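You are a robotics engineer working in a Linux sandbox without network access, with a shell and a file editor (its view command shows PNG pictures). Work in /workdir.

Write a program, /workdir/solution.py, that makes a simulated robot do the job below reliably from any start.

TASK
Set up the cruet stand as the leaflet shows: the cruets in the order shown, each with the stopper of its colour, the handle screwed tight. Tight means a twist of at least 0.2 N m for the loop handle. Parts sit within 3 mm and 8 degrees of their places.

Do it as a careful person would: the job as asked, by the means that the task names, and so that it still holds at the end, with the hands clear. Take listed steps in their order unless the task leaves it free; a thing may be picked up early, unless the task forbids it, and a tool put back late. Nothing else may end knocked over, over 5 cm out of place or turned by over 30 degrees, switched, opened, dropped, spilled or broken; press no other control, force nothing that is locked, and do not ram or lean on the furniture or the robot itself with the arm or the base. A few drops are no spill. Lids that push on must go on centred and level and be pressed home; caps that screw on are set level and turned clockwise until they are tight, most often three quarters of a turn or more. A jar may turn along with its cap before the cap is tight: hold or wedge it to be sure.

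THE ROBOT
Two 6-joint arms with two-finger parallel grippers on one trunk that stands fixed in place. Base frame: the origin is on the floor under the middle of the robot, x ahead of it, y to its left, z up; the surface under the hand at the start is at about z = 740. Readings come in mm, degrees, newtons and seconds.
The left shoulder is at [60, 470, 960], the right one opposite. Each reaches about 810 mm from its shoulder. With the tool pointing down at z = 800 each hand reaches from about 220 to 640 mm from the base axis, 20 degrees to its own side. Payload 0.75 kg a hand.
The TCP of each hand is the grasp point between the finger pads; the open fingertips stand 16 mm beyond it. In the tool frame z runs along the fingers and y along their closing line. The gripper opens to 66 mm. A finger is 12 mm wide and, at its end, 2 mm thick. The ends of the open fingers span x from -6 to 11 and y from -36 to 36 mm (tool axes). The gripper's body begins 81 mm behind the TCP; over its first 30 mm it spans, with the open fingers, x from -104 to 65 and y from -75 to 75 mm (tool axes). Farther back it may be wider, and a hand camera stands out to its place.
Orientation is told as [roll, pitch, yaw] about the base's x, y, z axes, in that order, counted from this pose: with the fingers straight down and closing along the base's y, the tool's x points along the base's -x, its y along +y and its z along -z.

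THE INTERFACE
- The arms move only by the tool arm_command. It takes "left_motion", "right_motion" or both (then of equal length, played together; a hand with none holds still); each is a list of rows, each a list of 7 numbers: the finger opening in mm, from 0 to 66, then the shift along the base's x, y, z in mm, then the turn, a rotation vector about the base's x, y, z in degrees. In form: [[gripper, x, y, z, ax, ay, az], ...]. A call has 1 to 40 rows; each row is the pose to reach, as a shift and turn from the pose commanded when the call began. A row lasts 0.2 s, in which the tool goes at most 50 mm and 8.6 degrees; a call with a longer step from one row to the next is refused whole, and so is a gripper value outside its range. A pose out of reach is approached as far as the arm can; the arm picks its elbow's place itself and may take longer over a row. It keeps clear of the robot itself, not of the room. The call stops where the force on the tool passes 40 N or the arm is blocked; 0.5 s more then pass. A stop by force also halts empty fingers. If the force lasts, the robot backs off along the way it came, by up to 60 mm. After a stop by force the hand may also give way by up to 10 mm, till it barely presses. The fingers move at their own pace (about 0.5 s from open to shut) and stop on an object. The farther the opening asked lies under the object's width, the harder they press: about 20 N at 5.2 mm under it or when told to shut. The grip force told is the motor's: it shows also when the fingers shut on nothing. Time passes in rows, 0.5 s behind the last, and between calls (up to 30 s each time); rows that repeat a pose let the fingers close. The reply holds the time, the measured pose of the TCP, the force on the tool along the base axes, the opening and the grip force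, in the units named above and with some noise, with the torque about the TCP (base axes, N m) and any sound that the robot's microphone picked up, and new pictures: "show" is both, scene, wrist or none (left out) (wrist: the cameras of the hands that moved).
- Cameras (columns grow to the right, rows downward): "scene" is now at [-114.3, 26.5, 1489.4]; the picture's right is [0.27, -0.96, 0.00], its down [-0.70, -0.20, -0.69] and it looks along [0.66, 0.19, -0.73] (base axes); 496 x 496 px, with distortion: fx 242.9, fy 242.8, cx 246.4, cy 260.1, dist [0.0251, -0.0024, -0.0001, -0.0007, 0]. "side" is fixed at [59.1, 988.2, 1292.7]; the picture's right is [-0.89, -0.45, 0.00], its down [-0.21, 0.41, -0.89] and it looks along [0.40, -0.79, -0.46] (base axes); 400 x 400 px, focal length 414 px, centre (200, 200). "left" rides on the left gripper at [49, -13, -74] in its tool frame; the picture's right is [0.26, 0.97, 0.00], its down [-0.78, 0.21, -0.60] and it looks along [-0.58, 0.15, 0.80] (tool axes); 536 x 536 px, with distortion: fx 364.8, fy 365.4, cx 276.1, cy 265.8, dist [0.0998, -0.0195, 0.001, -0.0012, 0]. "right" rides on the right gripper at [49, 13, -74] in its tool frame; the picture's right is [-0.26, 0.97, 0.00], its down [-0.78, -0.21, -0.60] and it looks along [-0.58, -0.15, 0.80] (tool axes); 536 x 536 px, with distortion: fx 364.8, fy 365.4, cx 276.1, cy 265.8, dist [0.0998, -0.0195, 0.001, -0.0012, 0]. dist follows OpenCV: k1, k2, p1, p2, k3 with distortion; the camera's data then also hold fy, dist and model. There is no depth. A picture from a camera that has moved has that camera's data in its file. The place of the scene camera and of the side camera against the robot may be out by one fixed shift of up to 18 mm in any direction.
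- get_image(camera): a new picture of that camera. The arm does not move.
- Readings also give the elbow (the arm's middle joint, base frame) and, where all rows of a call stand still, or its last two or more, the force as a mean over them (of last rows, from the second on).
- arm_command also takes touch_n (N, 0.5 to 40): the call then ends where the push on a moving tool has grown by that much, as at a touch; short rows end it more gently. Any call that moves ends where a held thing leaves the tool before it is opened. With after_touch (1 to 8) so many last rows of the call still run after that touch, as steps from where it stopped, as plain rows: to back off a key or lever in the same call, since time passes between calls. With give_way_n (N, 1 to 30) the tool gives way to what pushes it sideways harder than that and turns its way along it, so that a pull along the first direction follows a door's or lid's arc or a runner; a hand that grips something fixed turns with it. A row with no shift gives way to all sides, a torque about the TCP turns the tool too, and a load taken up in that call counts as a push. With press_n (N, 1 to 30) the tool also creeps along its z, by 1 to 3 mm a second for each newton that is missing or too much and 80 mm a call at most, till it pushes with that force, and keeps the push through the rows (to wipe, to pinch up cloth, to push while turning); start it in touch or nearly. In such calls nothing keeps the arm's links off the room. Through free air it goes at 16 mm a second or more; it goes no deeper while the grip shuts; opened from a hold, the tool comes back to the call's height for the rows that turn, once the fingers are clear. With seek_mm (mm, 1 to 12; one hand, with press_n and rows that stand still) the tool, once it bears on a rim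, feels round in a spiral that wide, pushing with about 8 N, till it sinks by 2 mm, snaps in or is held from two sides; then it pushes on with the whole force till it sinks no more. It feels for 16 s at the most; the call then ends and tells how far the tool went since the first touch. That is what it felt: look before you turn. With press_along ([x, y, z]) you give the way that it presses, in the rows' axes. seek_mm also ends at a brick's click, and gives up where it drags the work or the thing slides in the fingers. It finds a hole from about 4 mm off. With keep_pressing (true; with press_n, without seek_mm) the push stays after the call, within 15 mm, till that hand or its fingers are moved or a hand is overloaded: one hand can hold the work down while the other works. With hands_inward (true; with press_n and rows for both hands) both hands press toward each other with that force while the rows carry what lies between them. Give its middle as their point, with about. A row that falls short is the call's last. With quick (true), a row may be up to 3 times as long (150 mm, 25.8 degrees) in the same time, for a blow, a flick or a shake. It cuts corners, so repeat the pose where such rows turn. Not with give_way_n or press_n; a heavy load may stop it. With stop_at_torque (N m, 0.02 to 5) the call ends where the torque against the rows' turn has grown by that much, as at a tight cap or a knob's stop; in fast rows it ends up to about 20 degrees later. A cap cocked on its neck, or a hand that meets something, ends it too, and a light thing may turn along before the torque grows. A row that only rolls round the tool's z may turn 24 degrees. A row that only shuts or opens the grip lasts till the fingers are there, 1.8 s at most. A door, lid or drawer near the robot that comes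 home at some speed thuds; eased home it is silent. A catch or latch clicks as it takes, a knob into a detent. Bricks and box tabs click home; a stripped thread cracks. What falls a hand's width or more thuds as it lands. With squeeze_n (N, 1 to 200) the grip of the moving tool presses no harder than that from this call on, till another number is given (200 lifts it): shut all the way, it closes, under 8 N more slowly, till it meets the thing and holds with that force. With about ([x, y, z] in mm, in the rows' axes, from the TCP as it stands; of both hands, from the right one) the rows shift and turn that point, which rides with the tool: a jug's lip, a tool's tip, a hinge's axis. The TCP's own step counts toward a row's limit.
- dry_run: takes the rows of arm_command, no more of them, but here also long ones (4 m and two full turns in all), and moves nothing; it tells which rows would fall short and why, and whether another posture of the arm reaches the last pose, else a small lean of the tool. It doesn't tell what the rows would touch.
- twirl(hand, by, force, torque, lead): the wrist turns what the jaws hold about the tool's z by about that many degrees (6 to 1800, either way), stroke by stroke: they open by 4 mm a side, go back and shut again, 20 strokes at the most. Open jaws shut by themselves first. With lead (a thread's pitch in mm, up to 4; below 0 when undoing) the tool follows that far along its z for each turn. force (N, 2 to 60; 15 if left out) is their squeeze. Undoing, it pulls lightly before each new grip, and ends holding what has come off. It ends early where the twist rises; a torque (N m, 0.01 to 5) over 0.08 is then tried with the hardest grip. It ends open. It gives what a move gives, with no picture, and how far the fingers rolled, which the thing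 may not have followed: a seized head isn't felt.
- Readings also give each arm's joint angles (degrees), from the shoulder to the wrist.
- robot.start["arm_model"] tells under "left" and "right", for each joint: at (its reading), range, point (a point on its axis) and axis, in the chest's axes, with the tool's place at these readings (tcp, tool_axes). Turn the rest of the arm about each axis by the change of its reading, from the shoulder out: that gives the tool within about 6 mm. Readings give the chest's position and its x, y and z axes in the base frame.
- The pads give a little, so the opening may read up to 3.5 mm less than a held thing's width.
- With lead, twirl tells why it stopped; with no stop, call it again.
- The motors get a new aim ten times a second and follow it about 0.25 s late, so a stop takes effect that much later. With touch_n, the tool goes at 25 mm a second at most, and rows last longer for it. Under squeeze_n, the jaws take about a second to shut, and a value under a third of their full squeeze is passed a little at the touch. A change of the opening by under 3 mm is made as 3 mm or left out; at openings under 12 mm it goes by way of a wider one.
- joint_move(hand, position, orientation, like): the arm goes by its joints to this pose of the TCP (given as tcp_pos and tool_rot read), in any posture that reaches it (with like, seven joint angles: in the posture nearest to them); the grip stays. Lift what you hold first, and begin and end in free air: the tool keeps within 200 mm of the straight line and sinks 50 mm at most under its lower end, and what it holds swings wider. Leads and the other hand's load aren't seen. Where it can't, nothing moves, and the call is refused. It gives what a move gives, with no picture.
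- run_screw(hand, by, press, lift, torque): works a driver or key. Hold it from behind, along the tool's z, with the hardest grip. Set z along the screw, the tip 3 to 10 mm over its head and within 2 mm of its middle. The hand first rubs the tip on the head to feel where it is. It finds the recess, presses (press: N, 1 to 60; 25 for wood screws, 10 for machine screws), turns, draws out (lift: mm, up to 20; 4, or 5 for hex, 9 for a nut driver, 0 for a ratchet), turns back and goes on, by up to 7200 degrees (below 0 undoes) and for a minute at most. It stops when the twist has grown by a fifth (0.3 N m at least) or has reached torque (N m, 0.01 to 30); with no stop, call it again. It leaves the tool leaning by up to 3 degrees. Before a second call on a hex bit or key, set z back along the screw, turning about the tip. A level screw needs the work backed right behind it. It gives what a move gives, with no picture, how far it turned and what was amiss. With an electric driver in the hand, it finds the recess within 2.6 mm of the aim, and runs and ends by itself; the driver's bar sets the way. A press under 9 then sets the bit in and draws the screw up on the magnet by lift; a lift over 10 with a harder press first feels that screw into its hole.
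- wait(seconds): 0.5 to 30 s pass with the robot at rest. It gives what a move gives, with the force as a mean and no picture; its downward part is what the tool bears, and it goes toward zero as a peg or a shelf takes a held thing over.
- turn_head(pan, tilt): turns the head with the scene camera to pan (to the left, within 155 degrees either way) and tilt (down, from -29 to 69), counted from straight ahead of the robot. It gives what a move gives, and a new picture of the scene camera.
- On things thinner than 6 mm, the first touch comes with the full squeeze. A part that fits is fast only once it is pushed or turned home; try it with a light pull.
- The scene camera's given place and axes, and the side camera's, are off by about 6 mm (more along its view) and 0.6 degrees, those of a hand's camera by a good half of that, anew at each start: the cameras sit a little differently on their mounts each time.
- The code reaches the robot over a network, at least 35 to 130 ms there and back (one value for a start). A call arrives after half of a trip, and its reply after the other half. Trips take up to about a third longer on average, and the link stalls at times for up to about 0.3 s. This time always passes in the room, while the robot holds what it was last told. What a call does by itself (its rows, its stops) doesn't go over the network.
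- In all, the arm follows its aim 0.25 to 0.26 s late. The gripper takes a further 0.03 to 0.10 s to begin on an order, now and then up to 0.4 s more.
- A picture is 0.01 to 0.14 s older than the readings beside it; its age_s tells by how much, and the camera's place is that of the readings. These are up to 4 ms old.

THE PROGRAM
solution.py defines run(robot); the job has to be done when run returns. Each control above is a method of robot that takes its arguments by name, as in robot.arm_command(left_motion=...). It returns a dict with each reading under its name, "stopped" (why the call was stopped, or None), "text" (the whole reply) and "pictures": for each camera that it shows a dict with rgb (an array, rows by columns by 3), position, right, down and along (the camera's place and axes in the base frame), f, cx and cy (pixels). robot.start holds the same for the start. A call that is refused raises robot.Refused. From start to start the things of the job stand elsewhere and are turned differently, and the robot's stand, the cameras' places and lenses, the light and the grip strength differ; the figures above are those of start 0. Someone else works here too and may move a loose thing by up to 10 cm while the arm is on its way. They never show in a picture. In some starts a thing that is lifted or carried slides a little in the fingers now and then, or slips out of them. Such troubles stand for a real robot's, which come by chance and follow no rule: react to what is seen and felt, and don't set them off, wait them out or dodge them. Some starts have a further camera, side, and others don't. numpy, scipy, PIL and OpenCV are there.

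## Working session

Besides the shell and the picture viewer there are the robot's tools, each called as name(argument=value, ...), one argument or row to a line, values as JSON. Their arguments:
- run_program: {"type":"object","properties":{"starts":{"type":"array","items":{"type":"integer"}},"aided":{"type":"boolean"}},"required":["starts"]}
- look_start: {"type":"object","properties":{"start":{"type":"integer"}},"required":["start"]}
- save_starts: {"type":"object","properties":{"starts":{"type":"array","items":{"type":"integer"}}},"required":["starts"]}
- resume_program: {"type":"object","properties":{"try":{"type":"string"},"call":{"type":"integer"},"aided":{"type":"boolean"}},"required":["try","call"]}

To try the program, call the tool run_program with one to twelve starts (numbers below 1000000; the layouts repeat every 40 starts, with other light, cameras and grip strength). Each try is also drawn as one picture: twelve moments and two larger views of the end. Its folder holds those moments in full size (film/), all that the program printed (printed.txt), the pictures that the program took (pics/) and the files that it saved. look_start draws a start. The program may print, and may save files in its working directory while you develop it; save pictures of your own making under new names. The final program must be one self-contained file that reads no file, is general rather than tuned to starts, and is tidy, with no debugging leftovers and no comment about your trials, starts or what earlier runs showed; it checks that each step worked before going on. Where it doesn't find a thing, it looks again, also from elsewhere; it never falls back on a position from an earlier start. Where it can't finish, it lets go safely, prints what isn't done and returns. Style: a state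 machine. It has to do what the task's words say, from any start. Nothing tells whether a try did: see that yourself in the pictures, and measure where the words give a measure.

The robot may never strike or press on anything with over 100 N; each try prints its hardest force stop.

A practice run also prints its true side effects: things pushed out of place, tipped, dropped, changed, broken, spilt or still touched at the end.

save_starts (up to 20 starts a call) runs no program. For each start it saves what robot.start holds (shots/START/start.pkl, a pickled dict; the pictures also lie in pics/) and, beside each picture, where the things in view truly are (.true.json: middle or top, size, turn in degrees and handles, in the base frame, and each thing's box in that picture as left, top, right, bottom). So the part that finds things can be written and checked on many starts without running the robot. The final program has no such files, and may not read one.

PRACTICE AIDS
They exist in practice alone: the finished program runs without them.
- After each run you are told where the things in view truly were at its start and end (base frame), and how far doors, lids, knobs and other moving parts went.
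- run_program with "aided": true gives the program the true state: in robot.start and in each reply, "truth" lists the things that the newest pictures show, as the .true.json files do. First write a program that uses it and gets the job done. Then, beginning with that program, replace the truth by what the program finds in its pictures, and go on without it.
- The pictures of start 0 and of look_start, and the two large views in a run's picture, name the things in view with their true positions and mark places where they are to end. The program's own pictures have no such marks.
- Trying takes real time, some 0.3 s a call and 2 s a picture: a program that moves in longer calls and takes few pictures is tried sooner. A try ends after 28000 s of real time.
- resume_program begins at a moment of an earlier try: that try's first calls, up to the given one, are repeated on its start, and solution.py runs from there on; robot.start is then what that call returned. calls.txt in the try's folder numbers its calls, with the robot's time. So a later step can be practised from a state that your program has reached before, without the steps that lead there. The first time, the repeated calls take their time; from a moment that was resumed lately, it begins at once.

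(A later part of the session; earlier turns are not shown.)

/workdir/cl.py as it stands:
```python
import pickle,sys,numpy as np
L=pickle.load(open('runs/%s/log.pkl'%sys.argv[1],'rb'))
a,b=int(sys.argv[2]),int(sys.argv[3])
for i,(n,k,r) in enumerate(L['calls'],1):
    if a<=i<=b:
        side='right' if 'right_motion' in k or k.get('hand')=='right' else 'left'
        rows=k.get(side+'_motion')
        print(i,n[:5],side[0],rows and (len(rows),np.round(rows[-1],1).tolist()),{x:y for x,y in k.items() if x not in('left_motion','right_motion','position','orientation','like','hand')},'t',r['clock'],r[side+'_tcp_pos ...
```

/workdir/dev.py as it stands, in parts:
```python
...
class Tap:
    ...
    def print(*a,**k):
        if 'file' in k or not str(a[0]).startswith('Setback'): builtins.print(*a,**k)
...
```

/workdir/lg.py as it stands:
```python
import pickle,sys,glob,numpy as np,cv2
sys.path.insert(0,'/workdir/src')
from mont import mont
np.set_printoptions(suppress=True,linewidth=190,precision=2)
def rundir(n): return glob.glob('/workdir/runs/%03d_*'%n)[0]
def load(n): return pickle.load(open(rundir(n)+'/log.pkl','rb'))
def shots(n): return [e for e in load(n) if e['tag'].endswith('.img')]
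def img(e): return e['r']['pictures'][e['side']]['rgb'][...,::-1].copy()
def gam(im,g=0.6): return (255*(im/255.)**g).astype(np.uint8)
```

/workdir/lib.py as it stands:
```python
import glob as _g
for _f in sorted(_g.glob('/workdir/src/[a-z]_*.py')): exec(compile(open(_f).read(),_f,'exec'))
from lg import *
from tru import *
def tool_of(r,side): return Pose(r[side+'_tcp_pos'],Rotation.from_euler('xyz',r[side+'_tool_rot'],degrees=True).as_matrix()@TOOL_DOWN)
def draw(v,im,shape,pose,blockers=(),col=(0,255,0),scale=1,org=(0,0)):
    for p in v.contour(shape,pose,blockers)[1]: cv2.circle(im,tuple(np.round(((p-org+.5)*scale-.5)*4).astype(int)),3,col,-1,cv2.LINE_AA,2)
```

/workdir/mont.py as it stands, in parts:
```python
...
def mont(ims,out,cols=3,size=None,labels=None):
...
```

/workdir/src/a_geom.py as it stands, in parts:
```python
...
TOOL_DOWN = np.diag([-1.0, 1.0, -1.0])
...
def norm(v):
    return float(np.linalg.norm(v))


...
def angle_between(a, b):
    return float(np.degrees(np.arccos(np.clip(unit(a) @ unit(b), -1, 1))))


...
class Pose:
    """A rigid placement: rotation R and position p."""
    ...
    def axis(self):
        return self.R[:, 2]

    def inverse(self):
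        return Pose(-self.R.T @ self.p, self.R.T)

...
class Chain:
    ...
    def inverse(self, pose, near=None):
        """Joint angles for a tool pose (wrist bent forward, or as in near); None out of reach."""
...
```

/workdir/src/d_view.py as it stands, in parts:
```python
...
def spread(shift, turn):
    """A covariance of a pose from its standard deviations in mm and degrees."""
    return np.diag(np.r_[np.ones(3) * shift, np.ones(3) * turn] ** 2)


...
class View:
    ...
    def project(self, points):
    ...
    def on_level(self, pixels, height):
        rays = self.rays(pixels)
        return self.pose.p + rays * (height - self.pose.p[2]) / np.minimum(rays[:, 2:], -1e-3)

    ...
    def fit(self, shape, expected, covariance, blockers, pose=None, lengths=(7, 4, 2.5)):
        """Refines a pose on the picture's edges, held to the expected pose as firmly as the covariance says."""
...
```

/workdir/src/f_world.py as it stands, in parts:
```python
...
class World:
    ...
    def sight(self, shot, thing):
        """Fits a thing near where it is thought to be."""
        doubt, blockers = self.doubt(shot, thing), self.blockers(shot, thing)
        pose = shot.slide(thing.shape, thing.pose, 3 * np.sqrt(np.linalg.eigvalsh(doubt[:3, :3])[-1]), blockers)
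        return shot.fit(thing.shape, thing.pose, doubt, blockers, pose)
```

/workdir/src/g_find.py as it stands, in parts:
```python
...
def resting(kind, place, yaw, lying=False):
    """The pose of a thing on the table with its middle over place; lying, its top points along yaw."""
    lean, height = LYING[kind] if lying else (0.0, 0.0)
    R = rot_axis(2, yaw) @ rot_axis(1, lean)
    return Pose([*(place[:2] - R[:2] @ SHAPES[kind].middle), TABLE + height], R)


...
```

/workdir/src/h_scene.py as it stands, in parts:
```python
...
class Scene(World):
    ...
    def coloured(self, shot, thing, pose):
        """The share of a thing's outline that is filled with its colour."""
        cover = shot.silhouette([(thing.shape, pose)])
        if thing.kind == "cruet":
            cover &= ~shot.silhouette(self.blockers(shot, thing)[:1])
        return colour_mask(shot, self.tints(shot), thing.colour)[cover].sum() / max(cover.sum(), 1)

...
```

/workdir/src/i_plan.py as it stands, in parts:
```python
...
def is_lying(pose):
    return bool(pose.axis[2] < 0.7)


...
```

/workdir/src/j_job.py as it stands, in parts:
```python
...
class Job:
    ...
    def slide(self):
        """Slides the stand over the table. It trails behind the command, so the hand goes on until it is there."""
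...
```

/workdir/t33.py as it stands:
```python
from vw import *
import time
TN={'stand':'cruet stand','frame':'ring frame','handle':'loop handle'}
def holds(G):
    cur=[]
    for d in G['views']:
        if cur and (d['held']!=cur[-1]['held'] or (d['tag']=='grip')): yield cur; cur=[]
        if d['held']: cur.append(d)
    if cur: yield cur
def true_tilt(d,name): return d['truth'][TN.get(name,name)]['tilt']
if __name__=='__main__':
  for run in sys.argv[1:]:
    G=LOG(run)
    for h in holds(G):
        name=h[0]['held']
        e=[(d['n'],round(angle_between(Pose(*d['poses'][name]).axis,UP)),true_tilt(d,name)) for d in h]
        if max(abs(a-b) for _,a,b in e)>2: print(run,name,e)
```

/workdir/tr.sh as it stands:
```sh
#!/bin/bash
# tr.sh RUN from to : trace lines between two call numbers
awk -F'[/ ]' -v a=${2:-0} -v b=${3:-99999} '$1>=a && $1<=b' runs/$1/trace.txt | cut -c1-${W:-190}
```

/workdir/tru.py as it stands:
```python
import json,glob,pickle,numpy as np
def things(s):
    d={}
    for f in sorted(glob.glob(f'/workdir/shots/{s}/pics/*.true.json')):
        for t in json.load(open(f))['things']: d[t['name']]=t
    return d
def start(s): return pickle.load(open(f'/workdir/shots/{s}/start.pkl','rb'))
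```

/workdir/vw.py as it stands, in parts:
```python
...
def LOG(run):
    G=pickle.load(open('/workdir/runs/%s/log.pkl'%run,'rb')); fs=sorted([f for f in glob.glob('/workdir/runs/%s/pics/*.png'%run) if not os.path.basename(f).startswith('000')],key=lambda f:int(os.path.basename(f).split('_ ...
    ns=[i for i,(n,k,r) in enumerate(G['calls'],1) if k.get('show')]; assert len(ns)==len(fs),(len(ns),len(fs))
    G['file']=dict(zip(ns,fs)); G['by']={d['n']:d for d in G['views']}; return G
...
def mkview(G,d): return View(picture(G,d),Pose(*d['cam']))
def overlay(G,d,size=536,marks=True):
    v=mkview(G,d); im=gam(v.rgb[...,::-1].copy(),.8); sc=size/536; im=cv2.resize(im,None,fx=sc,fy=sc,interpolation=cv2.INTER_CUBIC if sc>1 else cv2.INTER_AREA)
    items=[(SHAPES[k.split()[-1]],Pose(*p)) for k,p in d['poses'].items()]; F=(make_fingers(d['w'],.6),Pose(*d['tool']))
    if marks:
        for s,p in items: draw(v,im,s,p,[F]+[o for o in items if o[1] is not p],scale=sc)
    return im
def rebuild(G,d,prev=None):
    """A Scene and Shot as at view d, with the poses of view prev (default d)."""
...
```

View /workdir/v/a.jpg

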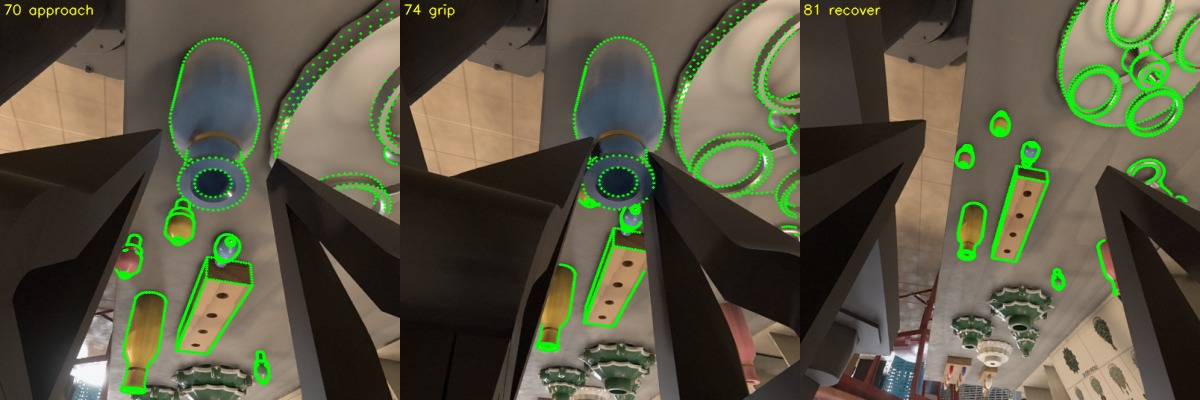

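```bash
cd /workdir && cat > slips.py <<'E'
import pickle,glob,sys,numpy as np
from lib import *
for d in sorted(glob.glob('runs/%s_*/log.pkl'%(sys.argv[1] if sys.argv[1:] else '0[2-9]?'))):
    L=pickle.load(open(d,'rb')); C=L['calls']; held=None
    views={v['n']:v for v in L['views']}
    for i,(n,k,r) in enumerate(C):
        if r['stopped'] and 'held thing' in r['stopped']:
            side='right' if 'right_motion' in k else 'left'
            def tr(j,name): return next((t for t in C[min(j,len(C)-1)][2].get('truth',[]) if t['name']==name),None)
            T=C[i-1][2].get('truth',[]); p0=np.array(C[i-1][2][side+'_tcp_pos'])
            if not T: continue
            t0=min(T,key=lambda t:norm(t['centre']-p0)); nm=t0['name']
            g=max(j for j in range(i) if C[j][2][side+'_finger_force']<5)
            R=Rotation.from_euler('xyz',r[side+'_tool_rot'],degrees=True).as_matrix()@TOOL_DOWN
            print(d[5:-8],i+1,nm,'since grip %.1f-%.1f'%(C[i-1][2]['clock']-C[g+1][2]['clock'],r['clock']-C[g+1][2]['clock']),r['stopped'][11:17],'of',len(k[side+'_motion']),'tcp',p0.round(),np.round(r[side+'_tcp_pos']),'x',R[:,0].round(1),'z',R[:,2].round(1),'F',C[i-1][2][side+'_finger_force'])
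            print('     ',*[(lambda t:t and (np.round(t['centre']).astype(int).tolist(),t['tilt']))(tr(j,nm)) for j in (i-1,i,i+1,i+2,i+6)])
E
python3 slips.py
```

```text
022_start4 194 yellow cruet since grip 2.2-4.5 row 6  of 6 tcp [ 463. -197.  863.] [ 463. -198.  929.] x [-0.5  0.5 -0.7] z [ 0.4 -0.5 -0.8] F 33.0
      ([465, -197, 821], 0) ([506, -153, 759], 90) ([506, -153, 759], 90) ([506, -153, 759], 90) ([506, -153, 759], 90)
022_start5 173 blue cruet since grip 4.3-6.8 row 7  of 9 tcp [498. 346. 930.] [473. 176. 944.] x [-0.9  0.5 -0.1] z [ 0.1 -0.  -1. ] F 30.8
      ([498, 348, 887], 1) ([403, 230, 759], 90) ([403, 230, 759], 90) ([403, 230, 759], 90) ([403, 230, 759], 90)
027_start32 99 ring frame since grip 0.0-1.9 row 4  of 4 tcp [584. 289. 759.] [583. 290. 796.] x [-0.3  0.9 -0. ] z [ 0. -0. -1.] F 32.7
      ([582, 293, 751], 0) ([581, 295, 751], 0) ([581, 295, 751], 0) ([581, 295, 751], 0) ([581, 295, 751], 0)
027_start32 325 blue cruet since grip 0.0-1.8 row 4  of 4 tcp [ 588. -219.  832.] [ 588. -218.  872.] x [-0.8 -0.5 -0.3] z [ 0.3  0.2 -0.9] F 33.1
      ([590, -217, 786], 1) ([589, -217, 785], 0) ([589, -217, 785], 0) ([589, -217, 785], 0) ([589, -217, 785], 0)
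027_start4 187 pink cruet since grip -1.0-0.0 row 1  of 1 tcp [ 414. -116.  866.] [ 414. -116.  870.] x [-0.4  0.6 -0.6] z [ 0.3 -0.6 -0.8] F 0.0
      ([424, -118, 789], 11) ([481, -127, 759], 90) ([484, -135, 759], 90) ([484, -135, 759], 90) ([484, -135, 759], 90)
027_start6 503 loop handle since grip 0.0-1.8 row 4  of 4 tcp [462. -61. 758.] [462. -61. 797.] x [-0.5  0.7 -0.6] z [ 0.4 -0.4 -0.8] F 33.2
      ([463, -73, 749], 96) ([462, -71, 749], 96) ([462, -71, 749], 96) ([462, -71, 749], 96) ([462, -71, 749], 96)
027_start6 550 loop handle since grip 2.1-4.2 row 5  of 7 tcp [448. -65. 782.] [449. -64. 839.] x [ 0.5 -0.7 -0.4] z [-0.2  0.3 -0.9] F 33.0
      ([453, -75, 772], 95) ([436, -50, 749], 96) ([436, -50, 749], 96) ([436, -50, 749], 96) ([436, -50, 749], 96)
027_start6 630 loop handle since grip 2.1-4.3 row 6  of 7 tcp [463. -50. 779.] [466. -52. 858.] x [-0.5  0.7 -0.5] z [ 0.3 -0.4 -0.9] F 32.8
      ([464, -61, 770], 99) ([446, -29, 749], 96) ([446, -29, 749], 96) ([446, -29, 749], 96) ([446, -29, 749], 96)
031_start4 68 ring frame since grip 0.0-1.9 row 4  of 4 tcp [496. 322. 761.] [496. 322. 801.] x [-0.4 -0.9 -0.2] z [ 0.1  0.2 -1. ] F 32.7
      ([497, 320, 751], 0) ([495, 320, 751], 0) ([495, 320, 751], 0) ([495, 320, 751], 0) ([495, 320, 751], 0)
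032_start4 69 ring frame since grip 0.0-2.3 row 4  of 4 tcp [497. 323. 761.] [492. 321. 799.] x [-0.4 -0.9 -0.2] z [ 0.1  0.2 -1. ] F 33.4
      ([496, 320, 751], 0) ([493, 317, 751], 0) ([493, 317, 751], 0) ([493, 317, 751], 0) ([493, 317, 751], 0)
032_start6 75 blue cruet since grip 2.3-4.4 row 5  of 6 tcp [297. 118. 870.] [296. 118. 926.] x [ 0.   1.  -0.2] z [-0.  -0.2 -1. ] F 33.2
      ([297, 118, 823], 0) ([177, 248, 514], 58) ([-5089, -8142, -60027], 127) ([-5089, -8142, -60027], 127) ([-5089, -8142, -60027], 127)
```

```bash
cd /workdir && W=170 ./tr.sh 032_start10 232 345 | grep -v "held\|recover"| head -40; python3 cl.py 032_start10 256 267 | cut -c1-200
```

```text
248/62 -- grip T[470, -40] y141 t0 z740
248/62    grip green stopper [ 2.  -1.7  0.4] [-0.2 -0.5 -0.4]
252/63 -- carry T[467, -37] y139 t2 z838
253/63 -- set_down T[393, 249] y18 t1 z831
256/64    after T[392, 251] y15 t1 z828 None False stand T[428, 125] y-4 t0 z740 ([434.4 124.1 740.1] 83.62)
256/64 -- carry T[392, 251] y15 t1 z828
257/64 -- set_down T[392, 247] y13 t8 z828
266/65 !! SETBACK the green stopper met something over the table
266/65    after T[396, 248] y22 t4 z739 None False stand T[428, 125] y-4 t0 z740 ([434.4 124.1 740.1] 83.62)
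270/66 -- carry T[395, 249] y22 t4 z899
271/66 -- set_down T[466, -35] y145 t8 z844
277/67 !! SETBACK the green stopper met something over the table
277/67    after T[468, -39] y146 t2 z740 None False stand T[428, 125] y-4 t0 z740 ([434.6 124.8 740.1] 83.18)
281/68 -- carry T[468, -38] y147 t4 z896
282/68 -- set_down T[464, -35] y147 t5 z845
287/69 !! SETBACK the green stopper met something over the table
287/69    after T[466, -37] y147 t9 z739 None False stand T[428, 125] y-4 t0 z740 ([434.6 124.8 740.1] 83.18)
291/70 -- carry T[466, -38] y148 t9 z895
292/70 -- set_down T[463, -33] y148 t10 z844
297/71 !! SETBACK the green stopper met something over the table
297/71    after T[465, -35] y148 t11 z739 None False stand T[428, 125] y-4 t0 z740 ([434.6 124.8 740.1] 83.18)
301/72 -- carry T[464, -35] y148 t11 z899
302/72 -- set_down T[463, -35] y148 t11 z846
307/73 !! SETBACK the green stopper met something over the table
307/73    after T[466, -37] y148 t11 z739 None False stand T[428, 125] y-4 t0 z740 ([434.6 124.8 740.1] 83.18)
311/74 -- carry T[464, -37] y150 t10 z895
312/74 -- set_down T[462, -32] y150 t11 z844
318/75 !! SETBACK the green stopper met something over the table
318/75    after T[466, -37] y151 t15 z738 None False stand T[428, 125] y-4 t0 z740 ([434.6 124.8 740.1] 83.17)
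322/76 -- carry T[465, -37] y151 t15 z894
323/76 -- set_down T[463, -35] y151 t16 z846
333/78    after T[472, -42] y-177 t76 z733 [476.8 -43.3 750.2] False stand T[428, 125] y-4 t0 z740 ([434.5 125.  740.1] 83.22)
333/78 == MOVE green stopper right -55 180 cost 17.16 from [476.8 -43.3 750.2] lying to [468.6 -36.9 744.9] True T[472, -42] y-177 t76 z733
256 arm_c l (6, [0.0, 3.9, 0.9, 79.4, -0.5, -2.1, -0.9]) {} t 407.3 [390.4, 248.4, 871.3] F [-0.1, -0.1, -5.4] M [-0.04, -0.18, 0.09] w 18.4 24.1 q6 -143.4  
257 arm_c l (4, [0.0, -4.0, -1.5, -5.4, -1.5, -8.0, -1.8]) {} t 408.7 [387.2, 245.8, 870.7] F [8.8, -3.6, -1.8] M [-0.01, 0.21, -0.02] w 18.4 24.2 q6 -147.2  
258 arm_c l (4, [0.0, -0.8, 3.1, -81.0, 1.2, 2.5, 1.2]) {} t 410.1 [388.3, 246.4, 803.2] F [1.5, -0.4, 2.8] M [0.07, 0.17, -0.11] w 18.4 24.0 q6 -150.5  
259 arm_c l (1, [0.0, 0.0, 0.0, 0.0, 0.0, 0.0, 0.0]) {'show': 'wrist'} t 410.9 [388.2, 246.5, 802.9] F [1.3, -0.1, 3.5] M [0.06, 0.23, -0.07] w 18.4 23.9 q6 -150.5  
260 arm_c l (5, [0.0, -1.0, -0.9, -27.0, 0.1, 0.0, 0.2]) {} t 414.0 [387.6, 246.4, 781.4] F [0.3, 2.4, 9.7] M [0.17, 0.16, -0.11] w 18.4 24.1 q6 -151.3  
261 arm_c l (2, [0.0, 0.6, -0.1, -4.2, 0.1, 0.3, 0.0]) {} t 415.0 [387.8, 245.3, 780.9] F [-4.7, 3.1, 15.2] M [0.15, 0.16, -0.11] w 18.4 23.4 q6 -151.4  
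262 arm_c l (2, [0.0, 0.7, 1.9, -3.5, 0.1, 0.4, 0.3]) {} t 416.0 [388.4, 245.2, 778.8] F [-7.8, 3.4, 17.8] M [0.11, 0.0, -0.04] w 18.0 24.0 q6 -151.5  
263 arm_c l (7, [0.0, -1.8, -1.1, -14.0, 0.2, -0.5, -0.7]) {'touch_n': 10} t 417.7 [389.1, 244.2, 775.1] F [1.1, 0.1, 2.7] M [0.02, -0.26, 0.04] w 16.2 24.3 q6 -151.7 stopped in row 5 (left hand): the
264 joint l None {} t 418.5 [389.1, 244.2, 775.2] F [-0.1, 0.3, 5.9] M [0.03, -0.07, -0.04] w 16.2 24.2 q6 -151.7  
265 arm_c l (6, [0.0, -0.0, 1.3, -11.0, 0.5, -1.1, -0.8]) {'touch_n': 12} t 419.9 [389.4, 244.0, 774.9] F [-1.5, 0.5, 2.5] M [0.06, -0.31, 0.06] w 16.2 23.9 q6 -151.7 stopped in row 4 (left hand): the
266 joint l None {} t 420.7 [389.1, 244.3, 774.9] F [0.7, -0.5, 5.1] M [0.03, 0.12, -0.06] w 16.2 24.3 q6 -151.5  
267 joint l None {} t 421.5 [389.0, 244.3, 774.9] F [1.1, 0.6, 7.6] M [0.09, -0.07, -0.08] w 16.2 23.9 q6 -151.5  
```

```bash
cd /workdir && W=150 ./tr.sh 032_start8 232 298 | grep -v "recover\|carry"; W=150 ./tr.sh 032_start9 495 535 | grep -v "recover\|carry"
```

```text
234/61    after T[531, 240] y15 t1 z756 [540.2 231.4 805.7] True stand T[491, 215] y167 t0 z740 ([500.2 206.9 740.1] 76.40)
234/61 == MOVE yellow stopper left 15 255 cost 3.08 from [360.5  78.8 760. ]  to None None T[353, 85] y112 t0 z740
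241/64 -- grip T[353, 85] y112 t0 z740
241/64    grip yellow stopper [-0.7 -0.7 -1.4] [ 0.  -0.3  0.2]
244/65    held yellow stopper 0.39 0.93 [0.1 0.6 0.7 0.3 0.4 0. ]
246/65 -- insert T[516, 176] y-171 t1 z932
248/66    held yellow stopper 0.44 0.93 [ 0.2 -0.1 -0.3 -0.1  0.1 -0. ]
250/67    held yellow stopper 0.43 0.90 [ 0.2 -0.1 -0.4  0.2  0.5  0. ]
255/67    entry yellow stopper [ 0.4  0.1 16.7]
259/67    down yellow stopper [ 6.5 -2.8 13.4]
260/68    held yellow stopper 0.41 0.91 [-0.3  0.3  0.6  1.1  1.6 -0. ]
260/68    in yellow stopper [ 4.6 -2.2 13.6] 0.76
260/68 !! SETBACK the yellow stopper did not go home
260/68    after T[522, 173] y-171 t1 z846 None False stand T[491, 215] y167 t0 z740 ([500.6 206.7 740.1] 77.14)
264/69    held yellow stopper 0.43 0.93 [-0.2  0.1  0.4 -0.4 -0.4 -0. ]
265/69 -- insert T[517, 176] y-171 t1 z937
267/70    held yellow stopper 0.44 0.93 [ 0.1 -0.1 -0.1  0.2  0.  -0. ]
269/71    held yellow stopper 0.40 0.91 [ 0.1  0.  -0.2  0.3  0.4 -0. ]
273/71    entry yellow stopper [-0.5  0.3 15.4]
277/71    down yellow stopper [ 6.4 -3.4 13.6]
278/72    held yellow stopper 0.41 0.94 [-0.6  0.2  0.9  0.6  1.4  0.1]
278/72    in yellow stopper [ 3.6 -2.8 13.9] 0.26
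278/72 !! SETBACK the yellow stopper did not go home
278/72    after T[522, 172] y-170 t0 z846 None False stand T[491, 215] y167 t0 z740 ([501.3 206.3 740.1] 77.94)
282/73    held yellow stopper 0.44 0.94 [-0.   0.2  0.1  0.4 -0.1 -0. ]
283/73 -- insert T[517, 175] y-170 t0 z935
285/74    held yellow stopper 0.43 0.94 [ 0.  -0.   0.   0.  -0.3 -0. ]
287/75    held yellow stopper 0.41 0.93 [ 0.  -0.1 -0.1 -0.2  0.3  0. ]
296/75    entry yellow stopper [-0.7  1.1 15.3]
297/75    down yellow stopper [ 2.3 -1.7  0.5]
298/76    held yellow stopper 0.44 0.80 [ 0.2 -0.1 -0.3  0.9  1.7  0. ]
298/76    in yellow stopper [ 0.8 -0.7 -0.5] 1.39
502/127 -- grip T[344, -18] y55 t0 z740
502/127    grip pink stopper [ 0.6 -0.8  0.4] [-0.3 -0.1 -0.1]
505/128    held pink stopper 0.41 0.85 [-0.2  0.1  0.4 -0.9  1.   0. ]
507/128 -- insert T[474, 234] y86 t1 z934
509/129    held pink stopper 0.41 0.86 [ 0.1  0.  -0.2 -0.1  0.4  0. ]
511/130    held pink stopper 0.40 0.86 [ 0.1  0.1 -0.2  0.6  0.3 -0. ]
515/130    entry pink stopper [ 0.3 -0.4 15.9]
519/130    down pink stopper [ 5.  -2.1 13.2]
520/131    held pink stopper 0.40 0.85 [ 0.1  0.  -0.1  0.1 -0.   0. ]
520/131    in pink stopper [ 5.4 -2.2 13. ] 1.05
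520/131 !! SETBACK the pink stopper did not go home
520/131    after T[479, 231] y86 t2 z846 None False stand T[506, 201] y-91 t0 z740 ([513.3 198.7 740.2] -1.15)
524/132    held pink stopper 0.42 0.86 [-0.4 -0.1  0.5 -0.5 -0.4 -0. ]
525/132 -- insert T[475, 234] y86 t1 z936
527/133    held pink stopper 0.42 0.86 [ 0.1 -0.  -0.2 -0.3  0.1  0. ]
529/134    held pink stopper 0.39 0.86 [ 0.1  0.1 -0.2  0.3  0.2 -0. ]
```

```bash
cd /workdir && python3 cl.py 032_start8 248 260 | cut -c1-200; python3 cl.py 032_start8 272 277 | cut -c1-200;  python3 - <<'E'
import pickle,numpy as np
L=pickle.load(open('/workdir/runs/032_start8/log.pkl','rb'))
for i in list(range(250,260)):
    n,k,r=L['calls'][i-1]; print(i,r['left_joint angles'],[ (t['centre'],t['tilt']) for t in r.get('truth',[]) if t['name'] in('yellow stopper','yellow cruet')])
print(np.round(L['calls'][255][1]['left_motion'],1))
E
python3 vw.py 032_start10 250 266 400
```

```text
248 arm_c l (1, [0.0, 0.0, 0.0, 0.0, 0.0, 0.0, 0.0]) {'show': 'wrist'} t 405.8 [520.2, 177.9, 912.4] F [1.2, -1.8, 3.4] M [0.19, 0.15, 0.05] w 19.2 24.6 q6 1.0  
249 arm_c l (3, [0.0, -0.7, -0.1, -25.1, 0.6, -0.1, -0.6]) {} t 408.9 [519.8, 178.3, 886.7] F [2.9, -1.2, 3.6] M [0.1, 0.21, 0.03] w 19.2 23.8 q6 1.0  
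250 arm_c l (1, [0.0, 0.0, 0.0, 0.0, 0.0, 0.0, 0.0]) {'show': 'wrist'} t 409.7 [519.5, 178.7, 885.6] F [0.1, 0.1, 2.3] M [0.06, 0.13, 0.04] w 19.2 24.0 q6 1.0  
251 arm_c l (2, [0.0, -0.3, -1.4, -3.5, 0.2, 0.2, -0.1]) {} t 412.5 [517.7, 178.8, 879.4] F [-6.5, 5.6, 1.2] M [-0.03, -0.07, -0.04] w 19.2 23.8 q6 0.8  
252 arm_c l (2, [0.0, 2.6, -0.4, 2.8, -0.3, -0.4, 0.1]) {} t 413.5 [518.6, 177.7, 880.3] F [-8.9, 5.9, -0.3] M [0.03, -0.04, -0.01] w 19.2 23.7 q6 0.9  
253 arm_c l (2, [0.0, 1.2, 0.7, 0.8, -0.1, -0.1, 0.1]) {} t 414.4 [519.0, 177.5, 880.6] F [-7.5, 5.3, -0.4] M [0.06, 0.09, 0.02] w 19.2 24.4 q6 0.8  
254 arm_c l (2, [0.0, 0.4, 0.5, 0.1, -0.0, -0.0, 0.1]) {} t 415.4 [519.1, 177.5, 880.9] F [-7.7, 5.1, 0.3] M [0.09, 0.05, 0.0] w 19.2 23.7 q6 0.8  
255 arm_c l (2, [0.0, 0.3, 0.5, 0.0, -0.0, -0.0, 0.1]) {} t 416.4 [519.8, 178.1, 881.0] F [-4.0, 2.6, 0.6] M [0.12, 0.08, 0.01] w 19.2 23.6 q6 0.7  
256 arm_c l (11, [0.0, -2.3, 0.6, -25.3, -0.7, -0.5, 0.2]) {'touch_n': 10} t 418.3 [524.1, 176.6, 877.4] F [-0.9, 0.4, 3.1] M [-0.13, -0.19, 0.0] w 19.2 24.2 q6 1.0 stopped in row 6 (left hand): the f
257 joint l None {} t 419.1 [524.0, 176.6, 877.7] F [-0.1, -0.2, 6.6] M [-0.05, -0.1, -0.01] w 19.2 24.4 q6 1.0  
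258 arm_c l (10, [0.0, -5.5, -0.8, -18.3, -0.2, 0.4, -0.1]) {'touch_n': 12} t 420.6 [524.8, 175.4, 877.0] F [-3.9, 2.1, 1.4] M [-0.12, -0.16, -0.02] w 19.2 24.1 q6 1.0 stopped in row 4 (left hand): th
259 joint l None {} t 421.4 [524.6, 175.7, 877.2] F [-1.1, 0.6, 5.9] M [0.05, 0.09, 0.01] w 19.2 24.0 q6 1.0  
260 arm_c l (1, [0.0, 2.6, -1.6, 14.5, -0.9, -1.3, 0.0]) {'show': 'wrist'} t 422.2 [524.5, 175.7, 877.0] F [-2.8, 2.3, 0.8] M [-0.12, -0.18, 0.01] w 19.2 23.7 q6 1.0  
272 arm_c l (2, [0.0, 1.4, -1.3, 2.2, -0.2, -0.3, -0.0]) {} t 442.2 [518.8, 178.7, 878.6] F [-5.2, 2.5, 0.2] M [0.05, 0.07, 0.03] w 19.2 24.1 q6 1.5  
273 arm_c l (2, [0.0, 0.6, -1.0, 1.2, -0.1, -0.2, -0.1]) {} t 443.1 [519.0, 178.3, 878.7] F [-4.2, 2.3, -0.1] M [0.13, 0.1, -0.03] w 19.2 24.4 q6 0.9  
274 arm_c l (10, [0.0, -1.2, 1.1, -24.2, -0.4, -0.9, -0.1]) {'touch_n': 10} t 445.0 [523.2, 175.4, 876.5] F [-0.9, 1.0, 2.4] M [-0.11, -0.22, -0.05] w 19.2 24.1 q6 0.9 stopped in row 6 (left hand): th
275 joint l None {} t 445.8 [522.9, 175.6, 876.8] F [-1.0, 0.4, 6.4] M [0.01, 0.06, 0.0] w 19.2 24.4 q6 0.9  
276 arm_c l (10, [0.0, -3.8, 1.7, -18.3, 0.1, -0.0, 0.0]) {'touch_n': 12} t 447.5 [524.6, 174.9, 876.2] F [-5.7, 3.1, 1.1] M [-0.12, -0.2, -0.06] w 19.2 23.9 q6 0.9 stopped in row 6 (left hand): the f
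277 joint l None {} t 448.3 [524.3, 175.2, 876.4] F [-0.1, -0.2, 5.9] M [0.01, -0.01, 0.05] w 19.2 23.8 q6 0.9  
250 [33.9, 34.1, 0.0, 74.2, -4.8, 59.8, 1.0] [([516.0, 175.0, 801.0], 0), ([516.0, 175.0, 873.0], 1)]
251 [34.0, 34.8, 0.0, 74.2, -4.8, 60.0, 0.8] [([516.0, 175.0, 801.0], 0), ([514.0, 176.0, 866.0], 1)]
252 [34.1, 34.8, 0.0, 73.9, -4.8, 60.0, 0.9] [([516.0, 175.0, 801.0], 0), ([515.0, 174.0, 867.0], 1)]
253 [34.1, 34.8, 0.0, 73.9, -4.8, 60.0, 0.8] [([516.0, 175.0, 801.0], 0), ([516.0, 174.0, 868.0], 1)]
254 [34.0, 34.9, 0.0, 73.8, -4.8, 60.0, 0.8] [([516.0, 175.0, 801.0], 0), ([516.0, 174.0, 868.0], 1)]
255 [34.0, 34.9, 0.0, 73.8, -4.8, 59.9, 0.7] [([516.0, 175.0, 801.0], 0), ([516.0, 175.0, 868.0], 1)]
256 [33.8, 34.9, 0.0, 74.6, -4.9, 57.3, 1.0] [([517.0, 175.0, 801.0], 1), ([521.0, 173.0, 865.0], 1)]
257 [33.8, 34.9, 0.0, 74.6, -4.9, 57.4, 1.0] [([517.0, 175.0, 801.0], 1), ([521.0, 173.0, 865.0], 1)]
258 [33.8, 34.8, 0.0, 75.1, -4.8, 56.3, 1.0] [([517.0, 175.0, 801.0], 1), ([522.0, 172.0, 865.0], 1)]
259 [33.8, 34.7, 0.0, 75.1, -4.8, 56.4, 1.0] [([517.0, 175.0, 801.0], 1), ([522.0, 172.0, 865.0], 1)]
[[  0.   -0.8   0.4  -4.1  -0.1   0.1   0.1]
 [  0.   -1.3   0.6  -7.5  -0.1   0.    0.2]
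 [  0.   -1.5   0.6 -10.4  -0.2  -0.    0.2]
 [  0.   -1.6   0.6 -13.1  -0.3  -0.1   0.2]
 [  0.   -1.8   0.6 -15.7  -0.4  -0.2   0.2]
 [  0.   -1.9   0.6 -18.   -0.5  -0.3   0.2]
 [  0.   -2.    0.6 -20.1  -0.5  -0.3   0.2]
 [  0.   -2.1   0.6 -21.9  -0.6  -0.4   0.2]
 [  0.   -2.2   0.6 -23.5  -0.6  -0.4   0.2]
 [  0.   -2.2   0.6 -24.7  -0.7  -0.4   0.2]
 [  0.   -2.3   0.6 -25.3  -0.7  -0.5   0.2]]
```

View /workdir/v/a.jpg

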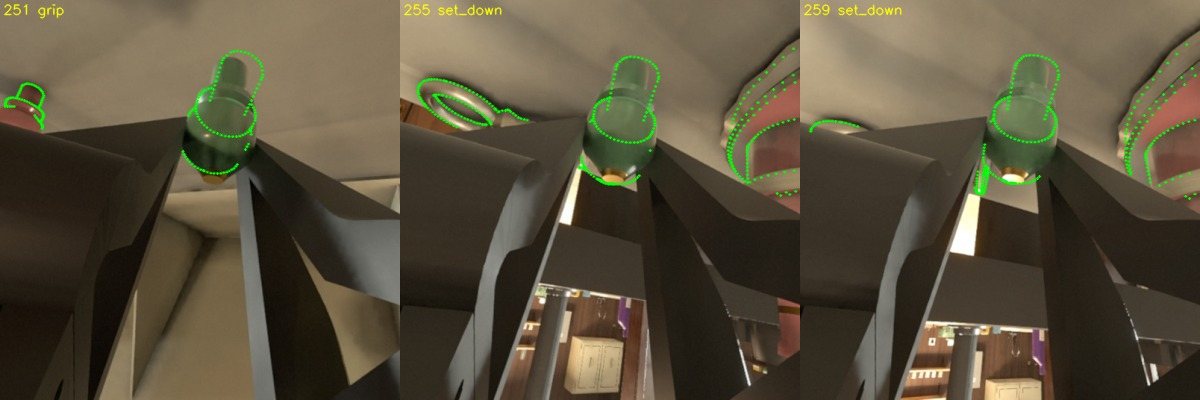

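```bash
cd /workdir && W=170 ./tr.sh 032_start10 232 300 | grep  "held\|MOVE"; cat t35.py; cat vw.py
```

```text
251/63    held green stopper 0.25 0.80 [ 2.6 -2.6 -0.8 -4.4 -2.4  2.1]
255/64    held green stopper 0.31 0.83 [0.8 0.2 3.7 1.5 7.4 2.5]
259/65    held green stopper 0.28 0.85 [ 0.7  0.   0.2  0.5 -0.7  1.4]
270/66    held green stopper 0.24 0.78 [ 1.2  1.   1.3 -7.9  0.3  0.1]
273/67    held green stopper 0.23 0.79 [-0.7  1.   0.7  3.3 -6.1 -0.9]
281/68    held green stopper 0.16 0.79 [-1.9  1.4  1.7 -0.9 -0.6  0.7]
284/69    held green stopper 0.21 0.79 [-1.8  1.3  1.6 -1.2 -1.1  0.6]
291/70    held green stopper 0.20 0.89 [ 0.4  1.  -4.  -1.7 -1.5  3.5]
294/71    held green stopper 0.19 0.82 [-2.2  1.7  2.  -0.3  0.   0.6]
from t33 import *
for run in sys.argv[1:]:
    G=LOG(run); t0=time.time(); N=0
    for h in holds(G):
        name=h[0]['held']; g=None; e=[]; flag=False
        if name=='stand': continue
        for d in h[:9]:
            sc,shot,T=rebuild(G,d); th=T[name]
            if g: th.grip=g
            old=th.grip; notes=[]; sc.note=lambda *a:notes.append(a); ok=sc.follow_held(shot); g=th.grip; N+=1
            est=round(angle_between((shot.tool@g).axis,UP)); tt=true_tilt(d,name); mv=g@old.inverse(); sh=mv([0,0,9])-[0,0,9]
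            big=norm(sh)>2 or abs(rotvec(mv.R)[1])>3
            e.append('%d m%.2f %d/%d%s%s'%(d['n'],notes[0][2],est,tt,' [%.0f %.0f r%.0f]'%(sh[0],sh[2],rotvec(mv.R)[1]) if big else '','' if ok else ' NO')); flag|=big or abs(est-tt)>2 or not ok
        if flag: print(run,name,' | '.join(e))
    print(run,N,'views',round(time.time()-t0),'s')
from lib import *
import sys,os
def LOG(run):
    G=pickle.load(open('/workdir/runs/%s/log.pkl'%run,'rb')); fs=sorted([f for f in glob.glob('/workdir/runs/%s/pics/*.png'%run) if not os.path.basename(f).startswith('000')],key=lambda f:int(os.path.basename(f).split('_')[0]))
    ns=[i for i,(n,k,r) in enumerate(G['calls'],1) if k.get('show')]; assert len(ns)==len(fs),(len(ns),len(fs))
    G['file']=dict(zip(ns,fs)); G['by']={d['n']:d for d in G['views']}; return G
def picture(G,d): return dict(d['pic'],rgb=cv2.imread(G['file'][d['n']])[...,::-1].copy())
def mkview(G,d): return View(picture(G,d),Pose(*d['cam']))
def overlay(G,d,size=536,marks=True):
    v=mkview(G,d); im=gam(v.rgb[...,::-1].copy(),.8); sc=size/536; im=cv2.resize(im,None,fx=sc,fy=sc,interpolation=cv2.INTER_CUBIC if sc>1 else cv2.INTER_AREA)
    items=[(SHAPES[k.split()[-1]],Pose(*p)) for k,p in d['poses'].items()]; F=(make_fingers(d['w'],.6),Pose(*d['tool']))
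    if marks:
        for s,p in items: draw(v,im,s,p,[F]+[o for o in items if o[1] is not p],scale=sc)
    return im
def rebuild(G,d,prev=None):
    """A Scene and Shot as at view d, with the poses of view prev (default d)."""
    arm=Arm.__new__(Arm); arm.side=d['side']; arm.chain=Chain(arm.side); arm.mount=Pose(*d['mount']); arm.reading=arm.anchor=d['q']; arm.width=d['w']; arm.local=np.zeros(6); arm.held=None
    arm.offset=arm.chain.inverse(Pose(*d['tool']),d['q'])-d['q']
    things={}
    for k,p in (prev or d)['poses'].items():
        w=k.split(); t=things[k]=Thing(w[-1],w[0] if len(w)>1 else None); t.pose=Pose(*p)
    sc=Scene([arm],list(things.values())); sc.table_colour[arm]=d['table']; sc.wall=G['maps'][3]; sc.clutter,sc.on_table,sc.leaflets=G['maps'][:3]
    sc.covariance[:6,:6]*=.02
    for t in things.values(): sc.rest(t,t.pose,1.5,2)
    shot=Shot(arm,picture(G,d))
    if d['held']: t=arm.held=things[d['held']]; t.grip=shot.tool.inverse()@Pose(*d['poses'][d['held']]); t.pose=None
    return sc,shot,things
if __name__=='__main__':
    G=LOG(sys.argv[1]); a,b=int(sys.argv[2]),int(sys.argv[3]); size=int(sys.argv[4]) if len(sys.argv)>4 else 450
    ds=[d for d in G['views'] if a<=d['n']<=b]
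    mont([overlay(G,d,size,len(sys.argv)<=5) for d in ds],'v/a.jpg',min(len(ds),max(1,1400//size)),None,['%d %s'%(d['n'],d['tag']) for d in ds])
```

```bash
cd /workdir && grep -h "held .* stopper" runs/032_*/trace.txt | awk '{k=$3; a[k]=a[k]" "$5} END{for(k in a) print k, a[k]}' | cut -c1-600; python3 - <<'E'
from vw import *
G=LOG('032_start10'); ims=[]
for d in G['views']:
    if 240<=d['n']<=251:
        print(d['n'],d['tag'],d['w'])
        for mk in (False,True):
            ims.append(overlay(G,d,1072,mk)[60:560,380:820])
mont(ims[-6:][::2]+ims[-6:][1::2],'v/a.jpg',3)
E
```

```text
yellow  0.39 0.41 0.43 0.37 0.45 0.41 0.42 0.43 0.36 0.38 0.37 0.31 0.42 0.47 0.44 0.40 0.40 0.43 0.41 0.46 0.43 0.40 0.39 0.44 0.43 0.41 0.43 0.44 0.40 0.41 0.44 0.43 0.41 0.44 0.43 0.45 0.44 0.43
pink  0.43 0.46 0.38 0.41 0.39 0.38 0.42 0.41 0.35 0.42 0.48 0.45 0.44 0.52 0.54 0.53 0.48 0.43 0.41 0.44 0.42 0.41 0.42 0.33 0.46 0.46 0.43 0.39 0.36 0.37 0.41 0.41 0.40 0.40 0.42 0.42 0.39 0.36
blue  0.42 0.41 0.50 0.43 0.41 0.38 0.45 0.41 0.47 0.43 0.42 0.48 0.56 0.54 0.37 0.41 0.37 0.33 0.48 0.45 0.41 0.40 0.50 0.48 0.45 0.41 0.46 0.41 0.46 0.44 0.42 0.43 0.51 0.41 0.46 0.45 0.41 0.39
green  0.25 0.31 0.28 0.24 0.23 0.16 0.21 0.20 0.19 0.22 0.22 0.22 0.13 0.21 0.17 0.46 0.45 0.39 0.43 0.42 0.46 0.46 0.44 0.43 0.43 0.51 0.46 0.46 0.48 0.50 0.53 0.48 0.43 0.53 0.52 0.49 0.44 0.39 0.44 0.35 0.41 0.42 0.33 0.39 0.37 0.45 0.44 0.43 0.39
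251 grip 18.8
```

View /workdir/v/a.jpg

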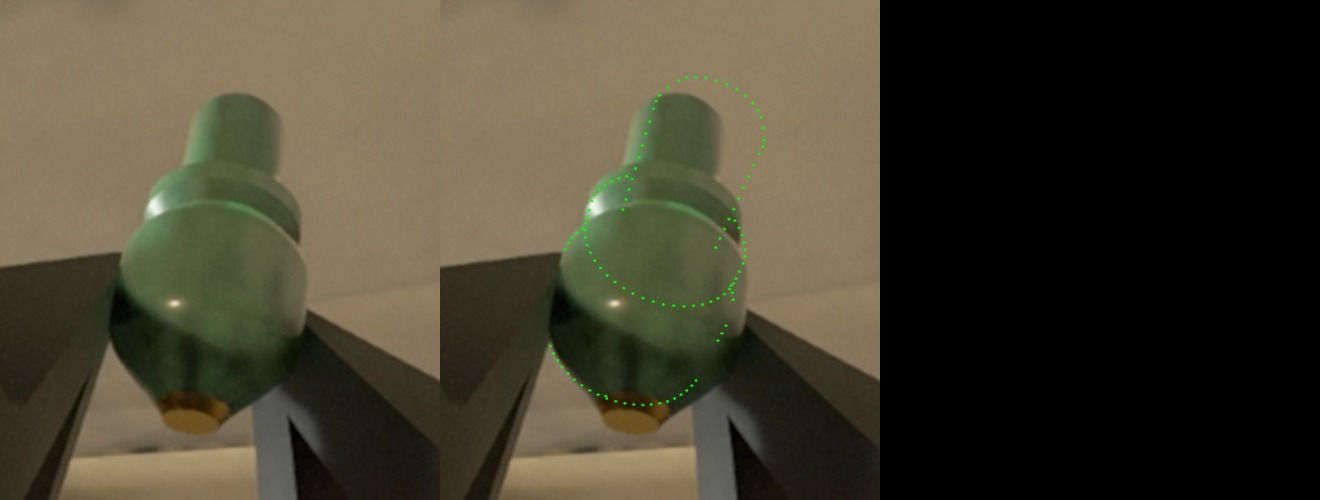

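```bash
cd /workdir && W=170 ./tr.sh 032_start10 0 250 | grep  "green stopper"; python3 - <<'E'
from vw import *
G=LOG('032_start10'); ims=[]
for d in G['views']:
    if 225<=d['n']<=251 and 'green stopper' in d['poses']:
        P=Pose(*d['poses']['green stopper']); T=Pose(*d['tool']); print(d['n'],d['tag'],d['w'],P.p.round(1),P.axis.round(2),T.axis.round(2),T.R[:,0].round(2),(T.inverse()@P).p.round(1))
        ims.append(overlay(G,d,536))
mont(ims[-4:-1],'v/a.jpg',3)
E
```

```text
23/10    find green stopper (1.19 [472.2 -42.5 740. ] False)
96/31    missed green stopper (0.17 0.73 False [0.2 0.1 0.2 0.  0.  0. ])
96/31    find green stopper (0.89 [468.3 -38.3 744.9] True)
225/59 == MOVE green stopper left 110 0 cost 16.89 from [476.  -44.3 756.6] lying to [414.2 254.6 744.9] True T[470, -40] y141 t0 z740
248/62    grip green stopper [ 2.  -1.7  0.4] [-0.2 -0.5 -0.4]
228 approach 66.0 [460.9 -32.1 751.8] [ 0.75 -0.61  0.24] [ 0.43 -0.34 -0.83] [-0.65  0.53 -0.55] [81.6 -2.1 84.4]
230 approach 66.0 [459.2 -29.4 754.4] [ 0.76 -0.61  0.24] [ 0.42 -0.35 -0.84] [-0.65  0.52 -0.55] [45.8  2.6 28.3]
237 approach 32.0 [459.2 -29.6 754.4] [ 0.76 -0.61  0.23] [ 0.43 -0.33 -0.84] [-0.65  0.53 -0.54] [24.4 -1.2  0. ]
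251 grip 18.8 [459.5 -28.9 789. ] [ 0.76 -0.61  0.22] [ 0.44 -0.34 -0.83] [-0.65  0.53 -0.55] [30.3  0.   2.3]
```

View /workdir/v/a.jpg

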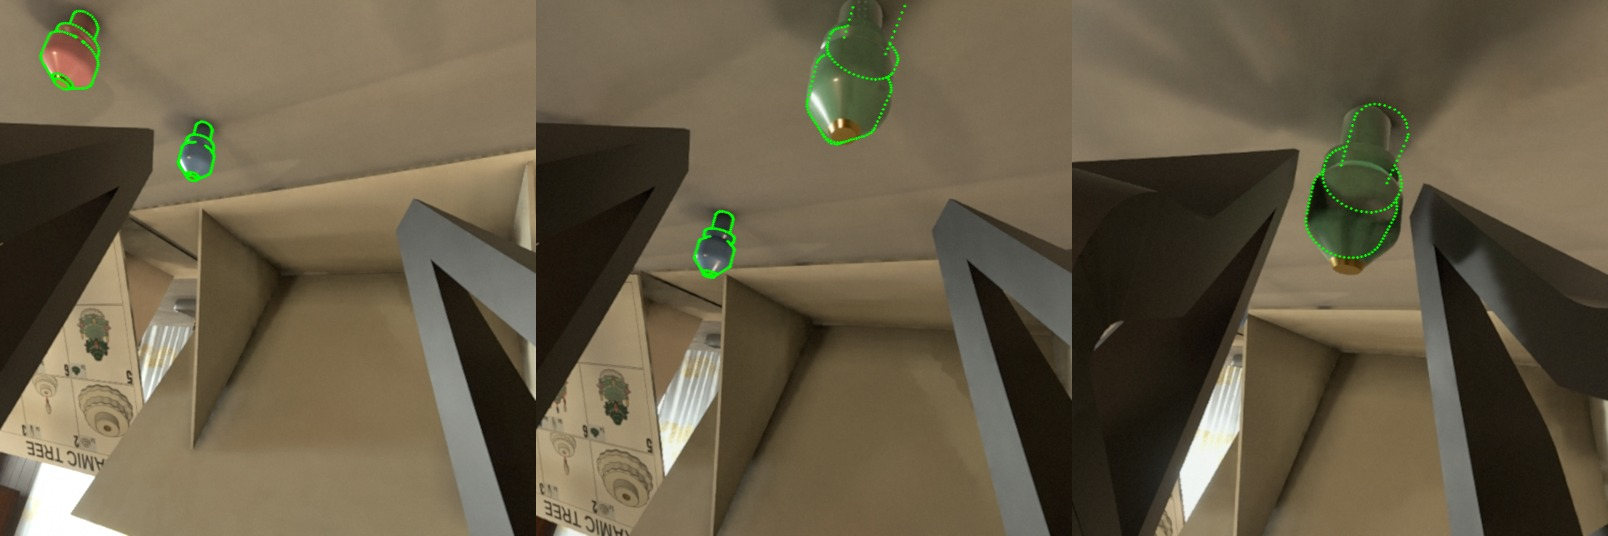

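```bash
cd /workdir && cat > t43.py <<'E'
from vw import *
import time
from multiprocessing import Pool
def rivals(sc,shot,thing):
    blockers=sc.blockers(shot,thing); pixel=shot.project(thing.middle); out=[]
    for lying,yaw in [(False,0)]+[(True,y) for y in range(0,360,20)]:
        h=resting(thing.kind,np.zeros(2),yaw,lying)(thing.shape.middle)[2]
        pose=resting(thing.kind,shot.on_level(pixel,h)[0],yaw,lying)
        s=shot.fit(thing.shape,pose,spread([6,6,2],[3,3,10]),blockers,shot.slide(thing.shape,pose,6,blockers))
        if angle_between(s.pose.axis,thing.pose.axis)>35: out.append(s)
    return max(out,key=lambda s:s.match)
def one(run):
    G=LOG(run); o=[]; V=G['views']
    moves=[(int(l.split('/')[0]),' '.join(l.split()[3:5])) for l in open('runs/%s/trace.txt'%run) if '== MOVE' in l]
    for d in V:
        if d['tag']!='approach': continue
        name=[m for n,m in moves if n<d['n']][-1]
        if name not in d['poses'] or name.split()[-1] not in('cruet','stopper'): continue
        sc,shot,T=rebuild(G,d); th=T[name]; now=sc.sight(shot,th)
        if now.share<.3: continue
        r=rivals(sc,shot,th); tt=d['truth'][name]['tilt']
        o.append((run,d['n'],name,is_lying(th.pose),tt,now.match,now.share,r.match,r.share,norm(th.middle-shot.pose.p),sc.coloured(shot,th,now.pose)))
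    return o
if __name__=='__main__':
    R=sum(Pool(2).map(one,[d[5:] for d in sorted(glob.glob('runs/03[12]_*'))]),[]); pickle.dump(R,open('st.pkl','wb'))
    print(len(R))
    for k in('cruet','stopper'):
        m=np.array([r[5]-r[7] for r in R if k in r[2]]); print(k,np.percentile(m,[0,1,5,25,50]).round(2))
    for r in R:
        if r[5]-r[7]<0.03: print(*[round(x,2) if isinstance(x,float) else x for x in r])
E
time python3 t43.py
```

```text
290
cruet [0.15 0.17 0.22 0.31 0.35]
stopper [-0.18 -0.16  0.08  0.17  0.23]
032_start10 230 green stopper True 0 0.31 0.85 0.46 0.93 108.27 0.71
032_start10 237 green stopper True 0 0.32 1.0 0.5 1.0 86.58 0.77
032_start4 426 pink stopper True 90 0.25 1.0 0.41 1.0 196.41 0.75
032_start4 431 pink stopper True 90 0.46 1.0 0.43 1.0 201.54 0.94
real	0m55.223s
user	1m33.879s
sys	0m0.559s
```

```bash
cd /workdir && grep -n "handle" runs/032_start7/trace.txt | head -12 | cut -c1-170; python3 - <<'E'
from vw import *
G=LOG('032_start7'); ims=[]
for d in G['views']:
    if d['n'] in (30,31,32,33,509):
        v=mkview(G,d); p=d['poses'].get('handle'); 
        if p is None: d['poses']['handle']=p=last
        last=p; c=v.project(Pose(*p)([0,0,50]))*2; print(d['n'],c,norm(v.pose.p-p[0]))
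        if not (0<c).all() or not (c<1072).all(): continue
        x,y=np.clip(c-170,0,1072-340).astype(int)
        for mk in (False,True): ims.append(overlay(G,d,1072,mk)[y:y+340,x:x+340])
mont(ims,'v/a.jpg',4)
E
```

```text
14:25/11    find handle (0.73 [606.5  79.2 753.8] True)
16:33/14    missed handle (0.17 0.88 False [ 0.  -0.6 -1.3  0.7 -0.7  0.3])
17:33/14    find handle None
18:33/14    lost handle (0.18 0.87 False [-0.3  2.4 -0.5  0.9 -0.4  1. ])
25:63/26    find handle None
27:84/36    find handle (0.63 [582.   73.2 753.8] True)
180:487/136 == MOVE handle left 130 0 cost 22.25 from [605.3  28.4 747.2] lying to [400.9 343.1 753.8] True T[604, 34] y11 t96 z730
182:495/139    grip handle [-0.   0.1 -0.2] [-0.1 -0.1  0. ]
183:498/140    held handle 0.30 0.70 [12.4 -6.8  1.7 -4.   3.3  0.1]
186:502/141    held handle 0.43 0.54 [ -0.9  -2.2 -11.3   7.4 -10.7  -1.4]
187:509/142    missed handle (0.08 0.96 False [-3.3  2.4 -1.2  1.2 -0.5 -3.4])
189:510/142 == MOVE handle left 52 0 cost 9.35 from [349.3 299.6 748.3] lying to [372. 160. 740.] False T[345, 302] y-50 t96 z729Traceback (most recent call last):
  File "<stdin>", line 6, in <module>
NameError: name 'last' is not defined. Did you mean: 'list'?
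```

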